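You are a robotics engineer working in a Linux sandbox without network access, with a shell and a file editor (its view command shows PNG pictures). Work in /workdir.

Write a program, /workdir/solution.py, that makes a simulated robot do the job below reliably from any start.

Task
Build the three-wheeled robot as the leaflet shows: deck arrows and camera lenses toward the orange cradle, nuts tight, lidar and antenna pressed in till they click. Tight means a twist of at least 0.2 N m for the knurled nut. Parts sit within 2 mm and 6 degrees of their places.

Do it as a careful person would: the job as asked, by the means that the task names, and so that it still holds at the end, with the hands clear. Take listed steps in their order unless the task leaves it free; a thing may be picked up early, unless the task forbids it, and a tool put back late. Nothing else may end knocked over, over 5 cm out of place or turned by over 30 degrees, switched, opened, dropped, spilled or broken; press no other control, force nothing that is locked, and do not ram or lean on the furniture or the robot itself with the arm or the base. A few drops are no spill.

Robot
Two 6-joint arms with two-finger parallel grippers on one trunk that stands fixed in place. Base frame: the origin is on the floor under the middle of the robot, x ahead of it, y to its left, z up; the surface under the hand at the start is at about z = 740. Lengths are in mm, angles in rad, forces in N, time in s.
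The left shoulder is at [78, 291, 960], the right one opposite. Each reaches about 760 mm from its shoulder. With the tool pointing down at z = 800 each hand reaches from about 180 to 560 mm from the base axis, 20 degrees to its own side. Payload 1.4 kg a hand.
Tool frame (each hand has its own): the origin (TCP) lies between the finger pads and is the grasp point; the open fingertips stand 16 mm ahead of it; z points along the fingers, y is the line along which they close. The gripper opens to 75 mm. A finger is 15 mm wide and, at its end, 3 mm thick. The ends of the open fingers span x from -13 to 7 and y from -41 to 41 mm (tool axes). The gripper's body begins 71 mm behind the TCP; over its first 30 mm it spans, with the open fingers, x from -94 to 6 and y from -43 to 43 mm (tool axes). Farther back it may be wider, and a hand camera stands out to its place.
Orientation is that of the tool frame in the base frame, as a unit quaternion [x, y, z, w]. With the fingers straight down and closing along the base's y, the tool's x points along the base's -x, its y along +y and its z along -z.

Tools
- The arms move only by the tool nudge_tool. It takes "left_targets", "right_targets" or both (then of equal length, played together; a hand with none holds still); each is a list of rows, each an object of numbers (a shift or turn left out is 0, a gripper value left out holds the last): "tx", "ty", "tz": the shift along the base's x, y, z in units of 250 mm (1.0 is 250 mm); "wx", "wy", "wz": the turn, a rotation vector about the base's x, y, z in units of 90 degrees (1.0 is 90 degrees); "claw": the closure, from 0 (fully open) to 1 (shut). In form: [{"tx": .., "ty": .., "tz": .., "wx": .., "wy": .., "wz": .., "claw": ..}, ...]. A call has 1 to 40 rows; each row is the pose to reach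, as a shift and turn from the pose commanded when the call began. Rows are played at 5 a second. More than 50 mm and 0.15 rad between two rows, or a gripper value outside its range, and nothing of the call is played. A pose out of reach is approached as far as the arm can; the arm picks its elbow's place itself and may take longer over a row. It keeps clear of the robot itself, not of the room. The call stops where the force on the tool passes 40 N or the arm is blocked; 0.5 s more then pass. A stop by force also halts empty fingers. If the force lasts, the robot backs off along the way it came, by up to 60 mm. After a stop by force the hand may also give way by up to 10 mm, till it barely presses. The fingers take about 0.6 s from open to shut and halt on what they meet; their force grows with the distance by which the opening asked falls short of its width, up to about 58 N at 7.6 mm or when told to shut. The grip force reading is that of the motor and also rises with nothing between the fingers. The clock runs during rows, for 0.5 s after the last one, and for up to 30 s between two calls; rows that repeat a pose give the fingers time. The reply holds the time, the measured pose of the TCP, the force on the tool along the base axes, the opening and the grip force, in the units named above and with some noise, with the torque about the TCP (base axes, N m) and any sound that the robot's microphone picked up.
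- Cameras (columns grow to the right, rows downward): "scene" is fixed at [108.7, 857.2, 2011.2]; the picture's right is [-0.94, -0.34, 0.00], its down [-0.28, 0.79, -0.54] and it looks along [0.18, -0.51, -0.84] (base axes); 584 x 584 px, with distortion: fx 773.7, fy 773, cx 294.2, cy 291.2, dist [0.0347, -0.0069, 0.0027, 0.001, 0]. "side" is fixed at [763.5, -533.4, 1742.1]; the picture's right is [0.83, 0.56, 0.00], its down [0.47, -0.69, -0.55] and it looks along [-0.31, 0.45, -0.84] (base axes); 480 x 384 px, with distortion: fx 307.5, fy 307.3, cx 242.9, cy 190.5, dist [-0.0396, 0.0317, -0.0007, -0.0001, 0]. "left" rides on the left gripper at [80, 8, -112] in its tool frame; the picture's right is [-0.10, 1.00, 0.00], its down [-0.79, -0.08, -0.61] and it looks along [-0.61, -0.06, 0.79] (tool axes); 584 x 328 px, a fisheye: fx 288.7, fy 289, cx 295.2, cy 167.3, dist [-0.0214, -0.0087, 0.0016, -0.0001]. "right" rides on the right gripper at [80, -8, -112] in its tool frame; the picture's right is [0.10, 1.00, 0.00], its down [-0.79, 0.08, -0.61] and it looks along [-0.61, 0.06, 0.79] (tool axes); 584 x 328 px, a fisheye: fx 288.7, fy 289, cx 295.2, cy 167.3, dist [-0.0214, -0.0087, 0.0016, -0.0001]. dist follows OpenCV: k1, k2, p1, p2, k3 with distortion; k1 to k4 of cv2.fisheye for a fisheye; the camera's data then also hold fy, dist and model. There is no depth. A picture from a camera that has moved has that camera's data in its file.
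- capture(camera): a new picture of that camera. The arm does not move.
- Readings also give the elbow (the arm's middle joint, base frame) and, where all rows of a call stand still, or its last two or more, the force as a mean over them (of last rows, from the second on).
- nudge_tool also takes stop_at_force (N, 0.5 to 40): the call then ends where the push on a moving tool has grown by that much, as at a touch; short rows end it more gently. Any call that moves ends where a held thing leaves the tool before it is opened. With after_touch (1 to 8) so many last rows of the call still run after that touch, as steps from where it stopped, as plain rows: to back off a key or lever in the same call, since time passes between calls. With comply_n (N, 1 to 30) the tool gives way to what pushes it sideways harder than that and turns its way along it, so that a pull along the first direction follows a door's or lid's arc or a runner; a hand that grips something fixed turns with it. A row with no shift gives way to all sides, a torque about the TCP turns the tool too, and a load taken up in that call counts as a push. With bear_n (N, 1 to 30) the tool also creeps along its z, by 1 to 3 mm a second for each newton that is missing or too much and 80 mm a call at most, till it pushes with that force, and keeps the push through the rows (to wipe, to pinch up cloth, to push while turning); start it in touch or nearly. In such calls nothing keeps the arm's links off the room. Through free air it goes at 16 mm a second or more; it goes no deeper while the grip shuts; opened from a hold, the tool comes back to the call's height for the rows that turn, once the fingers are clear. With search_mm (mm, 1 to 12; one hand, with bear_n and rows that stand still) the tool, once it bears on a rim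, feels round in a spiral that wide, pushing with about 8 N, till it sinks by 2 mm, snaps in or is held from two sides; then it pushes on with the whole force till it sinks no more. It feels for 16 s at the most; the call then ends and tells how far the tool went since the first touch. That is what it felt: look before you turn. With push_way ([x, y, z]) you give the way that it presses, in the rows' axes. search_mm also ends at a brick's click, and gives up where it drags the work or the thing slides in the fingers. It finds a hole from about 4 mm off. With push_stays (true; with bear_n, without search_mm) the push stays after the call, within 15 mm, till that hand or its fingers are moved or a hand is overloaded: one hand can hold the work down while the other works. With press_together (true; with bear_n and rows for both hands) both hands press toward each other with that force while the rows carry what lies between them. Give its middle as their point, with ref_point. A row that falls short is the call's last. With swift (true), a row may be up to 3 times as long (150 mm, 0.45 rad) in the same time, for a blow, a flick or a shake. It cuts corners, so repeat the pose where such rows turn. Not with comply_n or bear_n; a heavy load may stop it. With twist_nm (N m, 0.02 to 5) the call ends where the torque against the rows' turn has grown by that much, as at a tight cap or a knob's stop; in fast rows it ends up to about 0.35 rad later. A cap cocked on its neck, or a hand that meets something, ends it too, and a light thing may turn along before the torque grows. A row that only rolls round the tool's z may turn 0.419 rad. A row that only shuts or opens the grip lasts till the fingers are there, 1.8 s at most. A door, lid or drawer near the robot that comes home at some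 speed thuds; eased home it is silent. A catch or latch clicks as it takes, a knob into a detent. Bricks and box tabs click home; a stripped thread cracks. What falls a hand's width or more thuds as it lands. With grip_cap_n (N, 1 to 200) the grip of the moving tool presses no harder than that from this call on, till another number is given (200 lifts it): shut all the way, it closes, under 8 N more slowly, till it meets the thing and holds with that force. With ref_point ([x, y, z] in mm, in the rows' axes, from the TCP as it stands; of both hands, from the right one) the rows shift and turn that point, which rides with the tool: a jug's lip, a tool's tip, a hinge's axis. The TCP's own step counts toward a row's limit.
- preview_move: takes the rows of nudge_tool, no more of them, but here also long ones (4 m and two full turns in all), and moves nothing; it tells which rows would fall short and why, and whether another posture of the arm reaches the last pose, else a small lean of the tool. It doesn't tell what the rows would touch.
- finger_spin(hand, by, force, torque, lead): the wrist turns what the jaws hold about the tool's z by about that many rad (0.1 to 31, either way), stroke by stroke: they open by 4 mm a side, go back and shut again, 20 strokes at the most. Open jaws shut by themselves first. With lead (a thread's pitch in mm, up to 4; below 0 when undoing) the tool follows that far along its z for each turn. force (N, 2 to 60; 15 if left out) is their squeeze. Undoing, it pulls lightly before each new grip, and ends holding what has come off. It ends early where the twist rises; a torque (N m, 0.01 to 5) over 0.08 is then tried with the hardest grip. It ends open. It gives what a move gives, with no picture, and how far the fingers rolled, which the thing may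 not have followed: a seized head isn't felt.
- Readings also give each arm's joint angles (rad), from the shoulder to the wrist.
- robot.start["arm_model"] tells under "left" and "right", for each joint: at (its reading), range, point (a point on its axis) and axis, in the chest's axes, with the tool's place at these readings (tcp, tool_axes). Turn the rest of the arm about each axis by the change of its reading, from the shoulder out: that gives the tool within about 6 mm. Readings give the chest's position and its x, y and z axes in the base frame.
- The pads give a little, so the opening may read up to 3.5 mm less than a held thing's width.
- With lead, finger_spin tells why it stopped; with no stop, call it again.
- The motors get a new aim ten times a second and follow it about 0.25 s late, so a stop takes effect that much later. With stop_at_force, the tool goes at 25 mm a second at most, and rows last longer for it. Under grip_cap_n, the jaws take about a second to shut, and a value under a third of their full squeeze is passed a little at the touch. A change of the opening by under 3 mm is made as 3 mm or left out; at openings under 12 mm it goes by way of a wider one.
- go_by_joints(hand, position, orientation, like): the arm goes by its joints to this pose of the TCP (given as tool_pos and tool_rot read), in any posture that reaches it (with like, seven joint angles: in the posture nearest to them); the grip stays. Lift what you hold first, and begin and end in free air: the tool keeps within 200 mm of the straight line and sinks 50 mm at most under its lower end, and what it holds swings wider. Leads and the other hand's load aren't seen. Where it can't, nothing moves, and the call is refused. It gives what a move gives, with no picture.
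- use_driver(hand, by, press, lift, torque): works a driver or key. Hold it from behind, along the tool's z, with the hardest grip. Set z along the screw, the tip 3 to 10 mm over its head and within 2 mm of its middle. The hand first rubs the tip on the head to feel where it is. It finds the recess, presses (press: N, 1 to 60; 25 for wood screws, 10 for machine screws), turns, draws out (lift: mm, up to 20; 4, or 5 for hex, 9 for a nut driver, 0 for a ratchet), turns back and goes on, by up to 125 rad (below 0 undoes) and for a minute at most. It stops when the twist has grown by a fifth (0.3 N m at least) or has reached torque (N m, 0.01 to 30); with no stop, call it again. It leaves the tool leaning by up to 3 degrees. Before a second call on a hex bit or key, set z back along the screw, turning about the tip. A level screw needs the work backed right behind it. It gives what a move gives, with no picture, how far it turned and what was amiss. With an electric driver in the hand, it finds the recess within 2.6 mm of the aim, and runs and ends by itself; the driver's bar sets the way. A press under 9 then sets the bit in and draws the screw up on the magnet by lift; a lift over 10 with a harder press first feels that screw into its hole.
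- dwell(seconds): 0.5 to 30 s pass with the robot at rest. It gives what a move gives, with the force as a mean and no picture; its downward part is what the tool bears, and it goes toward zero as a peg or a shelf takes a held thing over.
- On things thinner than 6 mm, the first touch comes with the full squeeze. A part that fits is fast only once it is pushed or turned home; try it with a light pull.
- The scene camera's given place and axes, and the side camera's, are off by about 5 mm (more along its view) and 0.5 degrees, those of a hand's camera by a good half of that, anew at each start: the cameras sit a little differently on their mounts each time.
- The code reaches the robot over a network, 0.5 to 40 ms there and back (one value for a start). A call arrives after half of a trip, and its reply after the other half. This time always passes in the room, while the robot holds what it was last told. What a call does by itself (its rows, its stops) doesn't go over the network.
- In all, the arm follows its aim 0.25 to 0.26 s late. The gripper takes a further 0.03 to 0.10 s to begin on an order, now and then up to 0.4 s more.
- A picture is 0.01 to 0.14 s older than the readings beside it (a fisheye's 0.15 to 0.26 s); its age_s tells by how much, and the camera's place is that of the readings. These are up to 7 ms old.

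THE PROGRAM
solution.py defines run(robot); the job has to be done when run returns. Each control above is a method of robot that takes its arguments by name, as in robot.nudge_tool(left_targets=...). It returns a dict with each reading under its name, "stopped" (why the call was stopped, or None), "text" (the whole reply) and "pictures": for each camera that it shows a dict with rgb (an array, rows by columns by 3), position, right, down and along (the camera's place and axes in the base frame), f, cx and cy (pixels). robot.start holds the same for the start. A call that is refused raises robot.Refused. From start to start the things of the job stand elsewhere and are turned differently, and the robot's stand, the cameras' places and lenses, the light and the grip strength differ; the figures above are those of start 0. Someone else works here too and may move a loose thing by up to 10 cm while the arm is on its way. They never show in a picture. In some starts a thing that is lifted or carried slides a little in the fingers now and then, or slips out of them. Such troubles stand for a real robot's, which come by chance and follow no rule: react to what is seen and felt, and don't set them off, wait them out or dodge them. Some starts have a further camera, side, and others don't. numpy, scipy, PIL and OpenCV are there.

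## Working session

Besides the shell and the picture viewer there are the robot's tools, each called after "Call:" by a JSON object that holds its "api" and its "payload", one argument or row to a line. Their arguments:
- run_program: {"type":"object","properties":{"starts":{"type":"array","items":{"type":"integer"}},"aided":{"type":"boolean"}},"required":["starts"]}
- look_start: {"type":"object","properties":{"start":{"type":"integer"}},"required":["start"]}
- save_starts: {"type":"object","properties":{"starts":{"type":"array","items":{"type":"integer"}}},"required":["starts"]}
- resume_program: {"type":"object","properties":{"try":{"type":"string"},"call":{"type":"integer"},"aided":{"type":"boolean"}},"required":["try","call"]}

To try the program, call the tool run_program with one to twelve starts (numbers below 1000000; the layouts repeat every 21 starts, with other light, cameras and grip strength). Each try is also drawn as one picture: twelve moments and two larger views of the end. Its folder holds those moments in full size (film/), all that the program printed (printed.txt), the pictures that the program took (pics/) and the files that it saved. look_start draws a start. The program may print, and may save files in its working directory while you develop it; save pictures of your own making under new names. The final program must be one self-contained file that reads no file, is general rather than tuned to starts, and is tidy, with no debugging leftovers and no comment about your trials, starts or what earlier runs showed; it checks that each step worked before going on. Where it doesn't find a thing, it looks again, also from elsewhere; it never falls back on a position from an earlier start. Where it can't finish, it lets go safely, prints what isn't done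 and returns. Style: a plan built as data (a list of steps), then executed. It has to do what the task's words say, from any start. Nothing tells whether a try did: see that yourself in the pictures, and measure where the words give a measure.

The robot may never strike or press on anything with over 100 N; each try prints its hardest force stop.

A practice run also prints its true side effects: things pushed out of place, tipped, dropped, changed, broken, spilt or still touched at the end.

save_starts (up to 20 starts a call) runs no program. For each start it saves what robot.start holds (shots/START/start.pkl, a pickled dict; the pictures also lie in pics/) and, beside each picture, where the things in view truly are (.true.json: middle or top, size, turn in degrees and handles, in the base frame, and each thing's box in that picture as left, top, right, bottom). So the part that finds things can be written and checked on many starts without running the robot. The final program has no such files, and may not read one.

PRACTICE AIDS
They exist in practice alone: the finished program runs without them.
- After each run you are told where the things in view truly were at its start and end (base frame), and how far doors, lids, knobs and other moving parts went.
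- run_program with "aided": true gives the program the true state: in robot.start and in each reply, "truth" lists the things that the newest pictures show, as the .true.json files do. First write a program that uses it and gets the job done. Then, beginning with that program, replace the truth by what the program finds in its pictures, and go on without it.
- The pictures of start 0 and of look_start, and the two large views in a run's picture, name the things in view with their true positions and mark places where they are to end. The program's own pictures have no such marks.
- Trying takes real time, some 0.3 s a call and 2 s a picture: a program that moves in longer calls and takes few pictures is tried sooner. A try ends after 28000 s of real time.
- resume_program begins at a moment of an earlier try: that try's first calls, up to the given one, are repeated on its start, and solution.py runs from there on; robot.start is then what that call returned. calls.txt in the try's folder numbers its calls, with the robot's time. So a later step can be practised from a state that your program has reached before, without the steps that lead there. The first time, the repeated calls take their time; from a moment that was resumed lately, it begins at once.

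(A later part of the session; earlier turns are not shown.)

```bash
cd /workdir; cat src/f_arm.py src/g_space.py
```

```text
# ---------------------------------------------------------------- moving the arms

OPEN = 75.0
STIFFNESS = np.array([80.0, 80, 80, 10, 10, 10])
# How far the joints trail their aims: against their motion, then for each N m of load against their motion and at rest.
DRAG, LOADED_DRAG, DROOP = radians([(0.36, 0.29, 0.2, 0.78, 0.78, 0.78), (0, 0.14, 0.18, 0.55, 1.1, 0), (0, -0.03, -0.05, -0.27, -0.86, 0)])
SCATTER = radians([0.06, 0.15, 0.12, 0.15, 0.12, 0.12])


class Trouble(Exception):
    """Something did not go as meant; the step may be tried again."""


def backed(tools, distance):
    """The tool poses drawn back as nearly straight up as the open fingers can without sweeping sideways."""
    closing = tools[..., :3, 1]
    return pose(at=distance * unit(UP - closing * closing[..., 2:])) @ tools


class Friction:
    """Learns how far an arm's joints trail their aims: a factor on each one's drag and droop, and the weight in the hand."""

    def __init__(self, hand):
        self.hand, self.factors, self.cov = hand, np.r_[np.ones(12), 0], np.diag(np.repeat([0.15, 0.5, 0], [6, 6, 1]) ** 2)

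    def terms(self, joints, ways):
        load, lift = gravity_load(self.hand, joints), jacobian(self.hand, joints, tool_at(self.hand, joints)[:3, 3])[2]
        return np.c_[np.diag(ways * (DRAG + LOADED_DRAG * abs(load))), np.diag(DROOP * load), lift / 1000 / STIFFNESS]

    def lag(self, joints, ways=0):
        return self.terms(joints, ways) @ self.factors

    def weigh(self, weight):
        self.factors[-1], self.cov[-1], self.cov[:, -1] = weight, 0, 0
        self.cov[-1, -1] = (0.5 * weight) ** 2

    def learn(self, joints, ways, lag):
        """Takes in the lags after a slow move. Folding or stretching the arm hardly moves the tool, and is followed loosely."""
        moved, folding = ways != 0, radians([0, 0.35, -0.8, 0.65, 0, 0])
        terms, noise = self.terms(joints, ways)[moved], (np.diag(1.7 * SCATTER) ** 2 + np.outer(folding, folding))[moved][:, moved]
        surprise = np.clip(lag[moved] - terms @ self.factors, -0.025, 0.025)
        gain = self.cov @ terms.T @ np.linalg.inv(terms @ self.cov @ terms.T + noise)
        self.factors += gain @ surprise
        self.cov += np.diag(np.repeat([0.015, 0.05, 0], [6, 6, 1]) ** 2) - gain @ terms @ self.cov


class Arm:
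    """Drives one arm by its joints. Friction makes each joint trail its aim, so the aim leads by what was learnt of that."""

    def __init__(self, rig, hand):
        self.rig, self.sight, self.hand = rig, rig.sight, hand
        self.aim, self.friction = self.reading, Friction(hand)

    @property
    def reading(self):
        return self.sight.postures[self.hand].joints

    @property
    def joints(self):
        return self.sight.joints(self.hand)

    @property
    def tool(self):
        return self.sight.tool(self.hand)

    @property
    def opening(self):
        return self.sight.openings[self.hand]

    @property
    def load(self):
        return next((body for body in self.sight.bodies if body.hand == self.hand), None)

    def joints_for(self, tools):
        return joints_for(self.hand, inverse(self.sight.stand(self.hand)) @ tools)

    def tool_at(self, joints):
        return self.sight.stand(self.hand) @ tool_at(self.hand, joints)

    def jacobian(self, point):
        stand = self.sight.stand(self.hand)
        return twist_axes(stand) @ jacobian(self.hand, self.joints, carry(inverse(stand), point))

    def outward(self, point):
        return unit((point - arm_base(self.hand)) * (1, 1, 0))

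    def strain(self, joints):
        """A cost for postures near the joints' limits or at full stretch; infinite beyond."""
        read = joints - self.sight.belief.values[self.hand, "zero"]
        room = np.minimum(np.minimum(read, joints) - JOINT_LOW, JOINT_HIGH - np.maximum(read, joints))
        room[..., 2] = np.minimum(room[..., 2], read[..., 2] - 0.42)
        cost = (np.maximum(0.3 - room, 0) ** 2).sum(-1) * 15
        return np.where((room > 0.07).all(-1), cost, np.inf)

    def balls(self, joints, opening=None, loaded=True):
        """The balls of hand, load and arm at these postures."""
        local = hand_balls(self.hand, self.opening if opening is None else opening)
        if loaded and self.load:
            skin = carry(self.sight.belief.values[self.load], self.load.shape.skin[:int(20 + 2 * self.load.shape.radius)])
            local = np.vstack([local, np.c_[skin, np.full(len(skin), 3)]])
        links = link_balls(self.hand, joints)
        links[..., :3] = carry(self.sight.stand(self.hand), links[..., :3])
        return np.concatenate([placed(self.tool_at(joints), local), links], -2)

    def play(self, rows, openings, **options):
        """Plays rows of aims, and the openings that are given by row."""
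        for first in range(0, len(rows), 40):
            start, targets = tool_at(self.hand, self.aim), []
            for row, self.aim in enumerate(rows[first:first + 40], first):
                twist = twist_between(start, tool_at(self.hand, self.aim)) / np.repeat([250, np.pi / 2], 3)
                targets.append(dict(zip(("tx", "ty", "tz", "wx", "wy", "wz"), twist.tolist())))
                if openings.get(row) is not None:
                    targets[-1]["claw"] = float(np.clip(1 - openings[row] / OPEN, 0, 1))
            reply = self.rig.take_in(self.rig.robot.nudge_tool(**{self.hand + "_targets": targets}, **options))
            short = [key for key in reply if "out of reach" in key]
            if reply["stopped"] or short:
                self.aim = self.reading
                raise Trouble(f"the {self.hand} arm was stopped: {reply['stopped'] or short[0]}")

    def send(self, aims, pace=47, opening=None):
        """Plays these aims, with as many rows between them as the pace (mm a row) asks for. The fingers move from half way on."""
        rows, last = [], self.aim
        for aim in aims:
            tools = tool_at(self.hand, np.linspace(last, aim, 9))
            speed = 8 * norm([twist_between(a, b).reshape(2, 3) for a, b in zip(tools, tools[1:])], axis=2).max(0)
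            count = int(max(speed[0] / pace, speed[1] / min(0.14, pace / 150))) + 1
            rows += list(np.linspace(last, aim, count + 1)[1:])
            last = aim
        rows += [last] * (pace > 20)
        self.play(rows, {max(len(rows) - 2, 0) // 2: opening})

    def lead(self, path):
        """Aims that take the true joints along the path, and the way that each joint goes last."""
        play = self.sight.postures[self.hand].factors[self.hand, "play"]
        last, lag, ways, aims = self.joints, self.aim - self.reading, np.zeros(6), []
        for goal in path:
            moving = abs(goal - last) > 2e-4
            ways, play = (np.where(moving, np.sign(goal - last), old) for old in (ways, play))
            wanted = np.where(moving, self.friction.lag(goal, ways), lag)
            if not aims:
                turning = np.where(moving, self.friction.lag(last, ways), lag) - lag
                aims += [self.aim + 0.85 * turning] * bool((abs(turning) > 0.007).any())
            aims.append(goal - self.sight.joint_error(self.sight.factors(self.hand, goal, play)) + wanted)
            last, lag = goal, wanted
        return aims, ways

    def follow(self, path, pace=47, touching=False, opening=None):
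        """Moves the true joints along the path; slowly in free air, this also teaches how much they trail."""
        before, (aims, ways) = self.reading, self.lead(path)
        self.send(aims + aims[-1:], pace, opening)
        if pace <= 20 and not touching:
            self.friction.learn(self.joints, ways * ((self.reading - before) * ways > 0.002), self.aim - self.reading)

    def swing(self, path, opening):
        """Sets the fingers, then goes along the path at one posture a row."""
        aims = self.lead(path)[0]
        self.play([self.aim, *aims, aims[-1]], {0: opening}, swift=True)

    def line(self, goal, step=12):
        """Joint angles along the straight way to this pose of the tool."""
        start = self.tool
        twist = twist_between(start, goal)
        count = int(max(norm(twist[:3]) / step, norm(twist[3:]) / 0.1)) + 1
        path = self.joints_for(np.array([twisted(start, twist * (k + 1) / count) for k in range(count)]))
        if not np.isfinite(path).all():
            raise Trouble(f"the {self.hand} arm does not reach that far")
        return path

    def rise(self, height, pace=20):
        """Draws the hand back by this much, or as far as it reaches."""
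        path = self.joints_for((shift(z=np.linspace(0, height, 8)[1:]) @ self.tool) if self.load
                               else np.array([backed(self.tool, part * height / 7) for part in range(1, 8)]))
        reached = np.isfinite(path).all(1) & (path[:, 2] > 0.3)
        self.follow(path[reached] if reached.all() else [*path[reached], self.joints - (0, height / 500, 0, 0, 0, 0)], pace)

    def settle(self, goal, weights, tries, touching=False, usable=range(6)):
        """Brings the tool so near the goal that the weighted twist is under 1, moving as few joints as will do."""
        for _ in range(tries):
            miss = weights @ twist_between(self.tool, goal)
            if norm(miss) < 1:
                return True
            slopes = weights @ self.jacobian(self.tool[:3, 3])
            choices = []
            for chosen in (list(chosen) for count in range(len(usable)) for chosen in itertools.combinations(usable, count + 1)):
                step, part = np.zeros(6), slopes[:, chosen]
                step[chosen] = np.linalg.solve(part.T @ part + 30 * np.eye(len(chosen)), part.T @ miss)
                choices.append((norm(miss - slopes @ step) ** 2 + norm(part * SCATTER[chosen]) ** 2, step))
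            self.follow([self.joints + min(choices, key=lambda choice: choice[0])[1]], 10, touching)
        return norm(weights @ twist_between(self.tool, goal)) < 1

    def relax(self):
        """Puts each aim in the middle of its joint's dead band, so that the hand stays put when it lets go."""
        self.send([self.reading + self.friction.lag(self.joints)], pace=15)

    def grip(self, opening):
        self.play([self.aim] * 2, {0: opening})


class Rig:
    """The robot: its readings, its cameras and its two arms."""

    def __init__(self, robot):
        self.robot, self.sight, self.clicks, self.floor = robot, Sight(), 0, BENCH + 140
        self.take_in(robot.start)
        self.arms = {hand: Arm(self, hand) for hand in HANDS}
        self.fixed_cameras = [camera for camera in ("scene", "side") if camera in robot.start["pictures"]]

    def take_in(self, reply):
        """Reads the joints, made finer by the tool's pose, which is rounded less."""
        for hand in HANDS:
            read, side = reply[hand + "_joint angles"], SIDE[hand]
            joints = np.array([side * read[0], read[1], read[3], read[4], side * (read[5] - np.pi / 2), side * read[6]])
            tool = pose(Rotation.from_quat(reply[hand + "_tool_rot"]).as_matrix(), reply[hand + "_tool_pos"])
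            weights = 1 / np.repeat([0.14, 0.001], 3)
            slopes = jacobian(hand, joints, tool[:3, 3]) * weights[:, None]
            miss = twist_between(tool_at(hand, joints), tool) * weights
            joints += np.linalg.solve(slopes.T @ slopes + np.eye(6) / 0.0004 ** 2, slopes.T @ miss)
            self.sight.read(hand, joints, reply[hand + "_gripper_width"])
        self.reply, self.still = reply, False
        self.clicks += "click" in reply["text"]
        if (extra := [line for line in reply["text"].split("\n") if not line.startswith(("left_", "right_", "chest", "t:", "stops so far", "left joints", "right joints"))]): note("TEXT", extra)  #dbg
        return reply

    def rest(self):
        """Lets the joints come to rest."""
        if not self.still:
            self.take_in(self.robot.dwell(seconds=0.5))
            self.still = True

    def capture(self, camera):
        self.rest()
        return self.sight.take(camera, self.robot.capture(camera=camera)["pictures"][camera])

    def other(self, arm):
        return next(other for other in self.arms.values() if other is not arm)


# ---------------------------------------------------------------- room to move

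FAR = 45.0
PARKED = {hand: np.array([-0.45 * SIDE[hand], -0.15, 1.75, 1.2, 0, 0]) for hand in HANDS}


class Space:
    """What one arm must keep clear of: the bench, the bodies that it does not hold, and further balls."""

    def __init__(self, arm, skip=(), balls=np.zeros((0, 4))):
        self.arm, self.balls, self.things = arm, balls, []
        for body in arm.sight.bodies:
            if body.hand != arm.hand and body not in skip:
                frame = arm.sight.where(body)
                corners = carry(frame, body.shape.corners)
                self.things.append((body.shape, inverse(frame), corners.min(0) - FAR, corners.max(0) + FAR))

    @classmethod
    def beside(cls, arm, postures=None, skip=()):
        """The space that the other arm leaves, where it is and where it is going to be."""
        other = arm.rig.other(arm)
        balls = other.balls(np.array([other.joints, *([] if postures is None else postures)]), loaded=False)
        coarse = np.concatenate([balls[:, :-10:9] + (0, 0, 0, 12), balls[:, -11:] + (0, 0, 0, 8)], 1)
        return cls(arm, skip, coarse.reshape(-1, 4))

    def gaps(self, balls, floor=None):
        """How far each ball is from everything, up to FAR."""
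        flat = balls.reshape(-1, 4).astype(np.float32)
        middles, radii = flat[:, :3], flat[:, 3]
        gaps = np.minimum(middles[:, 2] - radii - (floor or self.arm.rig.floor), FAR)
        lows, highs = (middles - radii[:, None]).T.copy(), (middles + radii[:, None]).T.copy()
        lowest, highest = lows.min(1), highs.max(1)

        def within(low, high):
            if (lowest > high).any() or (highest < low).any():
                return []
            return np.flatnonzero(((highs > low[:, None]) & (lows < high[:, None])).all(0))

        for shape, back, low, high in self.things:
            near = within(low, high)
            if len(near):
                gaps[near] = np.minimum(gaps[near], shape.distance(carry(back, middles[near])) - radii[near])
        if len(self.balls):
            reach = self.balls[:, 3:] + FAR
            near = within((self.balls[:, :3] - reach).min(0), (self.balls[:, :3] + reach).max(0))
            if len(near):
                apart = (cdist(middles[near], self.balls[:, :3]) - self.balls[:, 3]).min(1)
                gaps[near] = np.minimum(gaps[near], apart - radii[near])
        return gaps.reshape(balls.shape[:-1])

    def clearance(self, postures, opening=None, loaded=True):
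        """The least gap at each posture. The robot guards its trunk by the aims that it is given, so these keep off it too."""
        arm = self.arm
        gaps = self.gaps(arm.balls(postures, opening, loaded)).min(-1)
        aimed = tool_at(arm.hand, postures + arm.reading - arm.joints)
        near = aimed[:, 0, 3] < 350
        if near.any():
            balls = placed(aimed[near], hand_balls(arm.hand, arm.opening if opening is None else opening)[::3])
            trunk = SHAPES["trunk"].distance(balls[..., :3].reshape(-1, 3)).reshape(len(balls), -1) - balls[..., 3]
            gaps[near] = np.minimum(gaps[near], trunk.min(1) - 12)
        return gaps

    def route(self, goal, opening=None, wanted=22):
        """Joint angles from here to the goal, straight or by way of higher postures."""
        arm, random = self.arm, self.arm.sight.random
        start = arm.joints
        ends = self.clearance(np.array([start, goal]), opening)

        def raised(joints, height):
            higher = arm.joints_for(shift(z=height) @ arm.tool_at(joints))
            return higher if np.isfinite(arm.strain(higher)) else joints - (0, height / 450, 0, 0, 0, 0)

        def drawn_in(joints, share):
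            return joints + share * (np.r_[joints[0], PARKED[arm.hand][1:4], joints[4:]] - joints)

        ways = [[], *([raised(start, a), raised(goal, b)] for a, b in
                      ((50, 50), (100, 50), (50, 100), (100, 100), (160, 100), (100, 160), (160, 160), (220, 220)))]
        ways += [[raised(start, height), drawn_in(start, share), drawn_in(goal, share), raised(goal, height)]
                 for share in (0.6, 1) for height in (50, 120)]
        ways += [[raised(start, random.uniform(0, 120)), drawn_in((start + goal) / 2, random.random()) + random.normal(0, 0.3, 6),
                  raised(goal, random.uniform(0, 120))] for _ in range(25)]
        best, best_lack = None, np.inf
        for way in ways:
            if way and not np.isfinite(arm.strain(np.array(way))[1:-1]).all():
                continue
            corners = np.array([start, *way, goal])
            counts = (abs(np.diff(corners, axis=0)) @ (550, 550, 400, 250, 170, 110) / 25).astype(int) + 1
            path = np.vstack([np.linspace(a, b, n + 1)[1:] for a, b, n in zip(corners, corners[1:], counts)])
            places = arm.tool_at(np.vstack([start, path]))[:, :3, 3]
            run = np.cumsum(norm(np.diff(places, axis=0), axis=1))
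            needed = np.minimum(wanted, np.minimum(ends[0] + 0.25 * run, ends[1] + 0.25 * (run[-1] - run)) - 2)
            lack = (needed - self.clearance(path, opening)).max()
            if lack < best_lack:
                best, best_lack = corners[1:], lack
            if lack <= 0:
                break
        if best_lack > 0.45 * wanted:
            raise Trouble(f"the {arm.hand} arm finds no way")
        return best

    def viewpoint(self, target, near, far, slope, unlike=(), roll=None, wanted=24):
        """A posture whose camera sees the target from about this slope, and from another side than these directions."""
        arm, count = self.arm, 4000
        low, high = np.array([(-25, -25, -45, -100, 19, -16), (25, 62, 45, 100, 29, 16)])
        heading, tilt, side, rolled, up, across = radians(arm.sight.random.uniform(low, high, (count, 6))).T
        heading += np.arctan2(*(target - arm_base(arm.hand))[1::-1])
        tools = turn("z", heading) @ turn("y", np.pi - tilt) @ turn("x", side) @ turn("z", rolled)
        ways = (tools @ turn("y", -up) @ turn("x", across))[:, :3, 2]
        distance = arm.sight.random.uniform(near, far, count)
        tools[:, :3, 3] = target - ways * distance[:, None] - tools[:, :3, :3] @ (80, -8 * SIDE[arm.hand], -112)
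        postures = arm.joints_for(tools)
        cost = (arm.strain(postures) + distance / 120 + 0.2 * norm(postures - arm.joints, axis=1)
                + ((np.arcsin(-ways[:, 2]) - radians(slope)) / 0.35) ** 2)
        cost += sum(3 * (ways @ other) ** 2 for other in unlike) + (0 if roll is None else 4 * (postures[:, 5] - roll) ** 2)
        order, best, least = np.argsort(cost)[:np.isfinite(cost).sum()], None, np.inf
        for first in range(0, min(len(order), 1200), 60):
            chunk = order[first:first + 60]
            if cost[chunk[0]] > least:
                break
            lines = target - ways[chunk, None] * np.linspace(45, distance[chunk], 14).T[..., None]
            hidden = self.gaps(np.concatenate([lines, np.full(lines.shape[:2] + (1,), 6)], -1), BENCH).min(1) < 0
            total = np.where(self.clearance(postures[chunk]) > wanted, cost[chunk] + 4 * hidden, np.inf)
            if total.min() < least:
                best, least = chunk[total.argmin()], total.min()
        if best is None:
            raise Trouble(f"the {arm.hand} hand finds no place to look from")
        return postures[best]


def travel(arm, goal, opening=None):
    """Takes the arm to this posture; the other one makes way if need be."""
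    if not np.isfinite(goal).all():
        raise Trouble(f"the {arm.hand} arm does not reach that far")
    other, path, widest = arm.rig.other(arm), None, max(arm.opening, opening or 0)
    if Space.beside(other, goal[None]).clearance(other.joints[None])[0] > 20:
        with suppress(Trouble):
            path = Space.beside(arm).route(goal, widest)
    if path is None:
        other.follow(Space.beside(other).route(PARKED[other.hand]))
        path = Space.beside(arm).route(goal, widest)
    arm.follow(path, opening=opening)
```

```bash
cd /workdir; cat src/h_eyes.py src/i_grasps.py
```

```text
# ---------------------------------------------------------------- looking

KIT = {"lower": 1, "upper": 1, "battery": 1, "computer": 1, "drive": 3, "long": 3, "nut": 3,
       "lidar": 1, "stereo": 1, "antenna": 1, "short": 3}
SWEEP = [(-120, 170), (-130, 440), (70, 470), (230, 420), (190, 150)]


class Eyes:
    """Takes the cameras where they are needed, and keeps the list of bodies true to what they show."""

    def __init__(self, rig):
        self.rig, self.sight, self.album, self.chassis = rig, rig.sight, [], None

    def parts(self, kind):
        return [body for body in self.sight.bodies if body.kind == kind]

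    def missing(self):
        return [kind for kind, count in KIT.items() for _ in range(count - len(self.parts(kind)))]

    def keep(self, count):
        """Drops all but the last pictures."""
        while len(self.album) > count:
            self.sight.forget(self.album.pop(0))

    def shoot(self, camera):
        """A new picture, by which the camera's place is corrected from what is built so far."""
        picture = self.rig.capture(camera)
        self.album.append(picture)
        self.keep(30)
        for body in self.sight.bodies:
            if body is self.chassis or body.seated and body.kind in ("lower", "upper"):
                self.sight.fit(picture, body)
        return picture

    def look(self, arm, target, near, far, slope, space=None, **wishes):
        travel(arm, (space or Space(arm)).viewpoint(np.array(target, float), near, far, slope, **wishes))
        return self.shoot(arm.hand)

    def nearest_arm(self, point):
        return min(self.rig.arms.values(), key=lambda arm: norm(arm_base(arm.hand) - point) + 1000 * bool(arm.load))

    def calibrate(self):
        """Finds the chassis, and learns from it how the arms and cameras truly stand."""
        sight = self.sight
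        for heading in (1.05, 1.25, 0.85, 1.1):
            pictures = []
            for arm in self.rig.arms.values():
                travel(arm, PARKED[arm.hand] + (SIDE[arm.hand] * heading, 0, 0, 0, 0, 0))
                pictures.append(self.shoot(arm.hand))
            for picture in pictures:
                for finger in sight.fingers[picture.camera][:2]:
                    sight.fit(picture, finger)
            found = [found for picture in pictures for found in Search(sight, [picture]).candidates("chassis")[:1]]
            for frame, _, _ in sorted(found, key=lambda found: -found[2]):
                before = sight.belief.copy()
                chassis = sight.add("chassis", shift(*frame[:3, 3]) @ STATION, spread(35, 35, 0.01, 0.01, 0.01, 8))
                if all(sight.fit(picture, chassis, 0.6) for picture in pictures):
                    self.chassis = chassis
                    break
                sight.forget(chassis)
                sight.belief = before
            if self.chassis:
                break
        else:
            raise Trouble("the chassis is not to be seen")
        sight.station = sight.where(self.chassis) @ STATION
        for arm in self.rig.arms.values():
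            for roll, slope in ((-70, 60), (0, 75), (70, 45)):
                picture = self.look(arm, carry(sight.where(self.chassis), (0, 0, 40)), 270, 340, slope, roll=radians(roll))
                for finger in sight.fingers[arm.hand][:2]:
                    sight.fit(picture, finger)
        sight.station = sight.where(self.chassis) @ STATION
        sight.tie(sight.add("racks", sight.station, np.eye(6)), self.chassis, sight.station, spread(0.3, 0.3, 0.1, 0.01, 0.01, 0.05))
        Search(sight, self.album).find("leaflet")

    def sweep(self):
        """Pictures of the whole bench."""
        for arm in self.rig.arms.values():
            for x, y in SWEEP:
                target = carry(self.sight.station, (x, -SIDE[arm.hand] * y, 0)) + self.sight.random.normal(size=3) * (20, 20, 0)
                self.look(arm, target, 300, 460, 60)
            travel(arm, PARKED[arm.hand])
        for camera in self.rig.fixed_cameras:
            self.shoot(camera)

    def search(self):
        """Looks in the pictures at hand for whatever is not known; tells whether all is known then."""
        search = Search(self.sight, self.album)
        for kind in ["leaflet"] * (not self.parts("leaflet")) + self.missing():
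            body = search.find(kind)
            note("found", kind, body and self.sight.where(body)[:3, 3])  #dbg
        return not self.missing()

    def survey(self):
        for _ in range(2):
            self.sweep()
            if self.search():
                break
        self.rig.floor = BENCH
        self.keep(0)

    def check(self, picture, *wanted):
        """Fits the loose parts that are near in the picture, and looks for those that are gone; tells whether none was."""
        sight, gone = self.sight, []
        for body in sorted(sight.bodies, key=lambda body: -body.shape.radius):
            if body.kind in KIT and not body.seated and not body.hand:
                gain, area = sight.presence(picture, body)
                if body in wanted or area > 300:
                    if gain < -0.8 or sight.fit(picture, body, 0.4) == 0 and (gain < 0.3 or body in wanted):
                        gone.append(body)
            elif body in wanted:
                sight.fit(picture, body, 0.4)
        if gone:
            self.relocate(gone)
        return not gone

    def relocate(self, bodies):
        """Looks for these parts anew: first round where they were, then all over the bench."""
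        places = [self.sight.where(body)[:3, 3] for body in bodies]
        note("relocate", [body.kind for body in bodies], places)  #dbg
        for body in bodies:
            self.sight.forget(body)
        self.keep(1)
        self.rig.floor = BENCH + 60
        for place in places[:3]:
            ways = []
            for slope in (70, 45):
                picture = self.look(self.nearest_arm(place), (*place[:2], BENCH + 20), 300, 420, slope, unlike=ways)
                ways.append(self.sight.where(picture)[:3, 2])
        if self.search():
            self.rig.floor = BENCH
        else:
            self.survey()
# ---------------------------------------------------------------- grasps and moves

HOVER, DETOUR = 45.0, 2.5
ACROSS = turn("z", np.pi / 2)
PAD = np.array([(4.9, 13.3), (-3.6, 13.3), (-22, -8), (4.9, -8)])
LOW_BALLS = np.array([(82, 0, -115, 18), (5, 0, 14.5, 1.5), (-3, 0, 14.5, 1.5), (-85, 0, -66, 14), (-44, 0, -165, 35)])

# Pairs of faces that the pads can take: the frame between them, whose y is the line of closing, then their
# distance and their half sizes along x and z. A cylinder is touched along a line, so one half size is 0.
HANDLES = {
    "drive": [(np.eye(4), 35.1, 13.5, 14.4),
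              *((shift(29.2) @ turn("x", radians(roll)), 51.2, 9.5, 0) for roll in range(-36, 37, 9))],
    "short": [(np.eye(4), 14, 0, 15)],
    "long": [(np.eye(4), 14, 0, 25)],
    "lower": [(shift(-8.1, 0, 10) @ ACROSS, 42.4, 39, 6), (shift(52.1, 0, 7.5) @ ACROSS, 40.4, 31, 3.5),
              (shift(52.1, 0, 7.5), 62.4, 20, 3.5), *((shift(-8.1, y, 10), 2.3, 12, 6) for y in (-38.1, 38.1))],
    "upper": [*((shift(z=10.5) @ way, 37, 0, 6.5) for way in ROUND[:12]), (shift(57.9, 0, 7.5) @ ACROSS, 30.3, 36, 3.5)],
    "nut": [(shift(z=11.65), 26.2, 0, 5.3)],
    "battery": [(shift(z=15) @ ACROSS, 35.3, 35.5, 15), (shift(z=15), 71, 17.6, 15)],
    "computer": [(shift(z=8.35) @ ACROSS, 33, 27.6, 8.35), (shift(z=8.35), 55.2, 16.5, 8.35)],
    "stereo": [(shift(z=14) @ ACROSS, 22.6, 14, 14), (shift(z=14), 64.6, 11.3, 14)],
    "lidar": [(shift(z=32.8), 46.2, 0, 10.5)],
    "antenna": [(shift(z=12.2), 12.7, 0, 12.2), (shift(z=50), 8.3, 0, 20)],
}


class Grasps:
    """The tool poses, in a part's frame, at which the pads hold it firmly and nothing else of the hand touches it."""

    def __init__(self, kind):
        shape, found, pad = SHAPES[kind], [], ConvexHull(PAD).equations
        leans = turn("y", np.pi + radians(np.arange(-135, 136, 7.5)))
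        for frame, width, half_x, half_z in HANDLES[kind]:
            face = np.array([(x, 0, z) for x in np.arange(-half_x, half_x + 0.1, 1.5) for z in np.arange(-half_z, half_z + 0.1, 0.5)])
            heights = np.linspace(-half_z, half_z, 2 * int(half_z / 6) + 3) if half_z else [0]
            anchors = [(0, 0, z) for z in heights] + [(x, 0, half_z / 2) for x in (5 - half_x, half_x - 5) if half_x > 15]
            depths = shift(z=[-4.5, -8, -11.5] if half_x * half_z == 0 else [-7.5, -11])[:, None, None, None]
            tools = (pose(at=anchors)[:, None, None] @ leans[:, None] @ HALF_TURNS @ depths).reshape(-1, 4, 4)
            points = carry(inverse(tools), face)[..., ::2]
            touch = (points @ pad[:, :2].T + pad[:, 2] < 0).all(-1)[..., None]
            count = touch.sum(1) + 1e-6
            middle = (points * touch).sum(1) / count
            extent = np.sqrt(((points - middle[:, None]) ** 2 * touch).sum((1, 2)) / count[:, 0])
            tools = frame @ tools
            balls = placed(tools, hand_balls("left", width + 5))
            gap = (shape.distance(balls[..., :3].reshape(-1, 3)).reshape(len(tools), -1) - balls[..., 3]).min(1)
            lever = norm(tools[:, :3, 3] + 7 * tools[:, :3, 2] - shape.middle, axis=1)
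            cost = ((3.5 / np.maximum(extent, 0.1)) ** 2 + (lever / 40) ** 2 + (max(width - 55, 0) / 9) ** 2
                    + 2 * (width < 6) + 2 * abs(frame[2, 1]) + 0.7 * (half_z == 0))
            found += [(tools[k], width, cost[k]) for k in np.flatnonzero((extent > 1.9) & (gap > 0.5))]
        tools, widths, costs = (np.array(column) for column in zip(*found))
        signs = ((KINDS[kind].turns[:, None] @ tools) * np.sqrt(np.arange(2, 18)).reshape(4, 4)).sum((2, 3)).min(0)
        unlike = np.unique(signs.round(5), return_index=True)[1]
        self.tools, self.widths, self.costs = tools[unlike], widths[unlike], costs[unlike]


@dataclass
class Move:
    """One pick and one put of a part: at its seat if final, else on the bench."""
    arm: Arm
    grasp: np.ndarray
    width: float
    target: np.ndarray
    final: bool
    cost: float


class Planner:
    """Chooses hand and grasp for taking a part to its seat, or to a spot on the bench from which that is easier."""

    def __init__(self, rig):
        self.rig, self.sight, self.grasps = rig, rig.sight, {kind: Grasps(kind) for kind in HANDLES}

    def costs(self, body, frames, grasps, widths, rise=HOVER, careful=True):
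        """For each arm, part frame and grasp, how awkward it is to come down on the part from that far above."""
        tools = frames[:, None] @ grasps
        low = (tools[..., 2, :] @ np.c_[LOW_BALLS[:, :3], np.ones(len(LOW_BALLS))].T - LOW_BALLS[:, 3]).min(-1)
        index = np.nonzero((low > BENCH) & (tools[..., 2, 2] < 0.05) & (abs(tools[..., 2, 1]) < 0.7))
        costs = np.full((2, *tools.shape[:2]), np.inf)
        for arm, cost in zip(self.rig.arms.values(), costs):
            ends = arm.joints_for(shift(z=[0, rise])[:, None] @ tools[index])
            cost[index] = arm.strain(ends).mean(0) + 0.8 * (1 + tools[index][:, 2, 2]) + 2 * tools[index][:, 2, 1] ** 2
            if careful:
                space, gaps = Space(arm, skip=[body]), np.where(np.isfinite(cost), FAR, 0)
                for height, width in itertools.product(rise * np.linspace(0, 1, 3 + int(rise / 40)) ** 1.5, set(widths)):
                    open_ = np.argwhere((gaps > 0.7) & (widths == width))
                    for first in range(0, len(open_), 1000):
                        chunk = tuple(open_[first:first + 1000].T)
                        found = space.clearance(arm.joints_for(backed(tools[chunk], height)), min(width + 7, OPEN), loaded=False)
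                        gaps[chunk] = np.minimum(gaps[chunk], np.nan_to_num(found))
                cost += np.where(gaps > 0.7, np.maximum(6 - gaps, 0) ** 2 / 14, np.inf)
        return costs

    def spots(self, body):
        """Part frames at free places, indexed by place and heading, then by turns that don't matter; and their costs."""
        sight, shape, known = self.sight, body.shape, KINDS[body.kind]
        places = np.c_[sight.random.uniform((215, -600), (620, 600), (600, 2)), np.full(600, BENCH)]
        if body.kind in ("lower", "upper"):
            places[:80] = carry(sight.station, DECK_RACKS.repeat(40, 0) + sight.random.uniform(-1, 1, (80, 3)) * (28, 24, 0))
        reach = norm((shape.edge_points - shape.middle)[:, :2], axis=1).max()
        disc = np.mgrid[-96:97:12, -96:97:12, 9:10].reshape(3, -1).T
        disc = np.vstack([disc[norm(disc[:, :2], axis=1) < reach], *carry(ROUND, [(reach, 0, 9), (reach, 0, 60)])])
        balls = placed(pose(at=places), np.c_[disc, np.zeros(len(disc))])
        room = Space(self.rig.arms["left"], skip=[body]).gaps(balls, floor=1).min(1)
        room[:80] *= 2 if body.kind in ("lower", "upper") else 1
        room[~sight.on_bench(places, reach + 25)] = 0
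        far = np.array([norm((places - arm_base(hand))[:, :2], axis=1) for hand in HANDS])
        chosen, free = [], room > 8.5
        for distance in [far.max(0), *far] * 6:
            if free.any():
                chosen.append(np.where(free, abs(distance - 400) / 10 - np.minimum(room, 25), np.inf).argmin())
                free &= norm(places - places[chosen[-1]], axis=1) > 30 + 3 * len(chosen)
        stance = known.stances[0] @ shift(*-shape.middle)
        stance = shift(z=-carry(stance, shape.corners)[:, 2].min()) @ stance
        headings = UPRIGHT if len(known.turns) >= len(ROUND) else ROUND[:len(ROUND) // len(known.turns)]
        frames = pose(at=places[chosen])[:, None, None] @ headings[:, None] @ stance @ known.turns
        return frames.reshape(-1, len(known.turns), 4, 4), np.repeat(np.maximum(25 - room[chosen], 0) / 15, len(headings))

    def plan(self, body, seats, seat_costs, rise):
        """The first move of the cheapest way to any of these seat frames; None if the part cannot be taken where it is."""
        grasps, turns = self.grasps[body.kind], KINDS[body.kind].turns
        picks = self.costs(body, self.sight.where(body) @ turns, grasps.tools, grasps.widths)
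        puts = self.costs(body, seats, grasps.tools, grasps.widths, rise) + seat_costs[:, None]
        ranks = [(costs.min((0, 1)) + grasps.costs) for costs in (picks, puts)]
        if not np.isfinite(ranks[0]).any():
            return None
        chosen = np.unique([np.argsort(rank)[:150] for rank in (*ranks, (picks.min(1) + puts.min(1)).min(0) + grasps.costs)])
        picks, puts, effort = picks[..., chosen], puts[..., chosen], grasps.costs[chosen]
        tools, widths = grasps.tools[chosen], grasps.widths[chosen]
        taken, seated = picks.min(1) + effort, puts.min(1)
        onward = seated
        if (taken + seated).min() >= ranks[0].min() + ranks[1].min() + DETOUR:
            spots, spot_costs = self.spots(body)
            rests = self.costs(body, spots.reshape(-1, 4, 4), tools, widths, careful=False).reshape(2, *spots.shape[:2], len(chosen))
            checked = set()
            while len(spots):
                onward, rest = seated, rests.min(2)
                for _ in range(2):
                    values = (rest + (onward + effort)[:, None]).min((0, 2)) + spot_costs + DETOUR
                    detours = rest + values[:, None]
                    onward = np.minimum(seated, detours.min(1))
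                side, grasp = np.unravel_index((taken + onward).argmin(), taken.shape)
                spot = detours[side, :, grasp].argmin()
                if spot in checked or seated[side, grasp] <= onward[side, grasp]:
                    break
                checked.add(spot)
                rests[:, spot] = self.costs(body, spots[spot], tools, widths)
        total = taken + onward
        note("plan", body.kind, "direct", (taken + seated).min(), "best", total.min(), "pick", ranks[0].min(), "seat", ranks[1].min())  #dbg
        if not np.isfinite(total).any():
            raise Trouble(f"no grasp takes the {KINDS[body.kind].name} to its place")
        side, grasp = np.unravel_index(total.argmin(), total.shape)
        final = seated[side, grasp] <= onward[side, grasp]
        target = seats[puts[side, :, grasp].argmin()] if final else spots[spot, rests[side, spot, :, grasp].argmin()]
        spun = turns[picks[side, :, grasp].argmin()]
        return Move(self.rig.arms[HANDS[side]], spun @ tools[grasp], widths[grasp], target @ inverse(spun), final, total.min())

    def stroke(self, body, seat):
        """The arm, and its tool poses from the part's foot, for a long and easy clockwise turn of the part in its seat."""
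        grasps, turns = self.grasps[body.kind], np.concatenate([ROUND[::-1]] * 2)
        costs = self.costs(body, pose(at=seat[:3, 3]) @ ROUND[::-1], grasps.tools, grasps.widths + 5, 8)
        costs = np.tile(costs, (1, 2, 1)) + grasps.costs
        best = np.inf, None, None
        for count in range(3, 16):
            spans = sliding_window_view(costs, count, 1)
            effort = (spans.mean(-1) + 6) / (count - 1)
            side, first, grasp = np.unravel_index(effort.argmin(), effort.shape)
            if effort.min() < best[0]:
                best = effort.min(), self.rig.arms[HANDS[side]], turns[first:first + count] @ grasps.tools[grasp]
        if best[1] is None:
            raise Trouble(f"no hand can turn the {KINDS[body.kind].name}")
        return best[1:]

    def spot_for(self, arm, width):
        """Where the arm can set down what it holds."""
        body = arm.load
        spots, spot_costs = self.spots(body)
        frames, grasp = spots.reshape(-1, 4, 4), inverse(self.sight.belief.values[body])
        costs = self.costs(body, frames, grasp[None], np.array([width]))[HANDS.index(arm.hand), :, 0]
        if not np.isfinite(costs).any():
            raise Trouble(f"there is no place to set the {KINDS[body.kind].name} down")
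        return frames[(costs + spot_costs.repeat(spots.shape[1])).argmin()]
```

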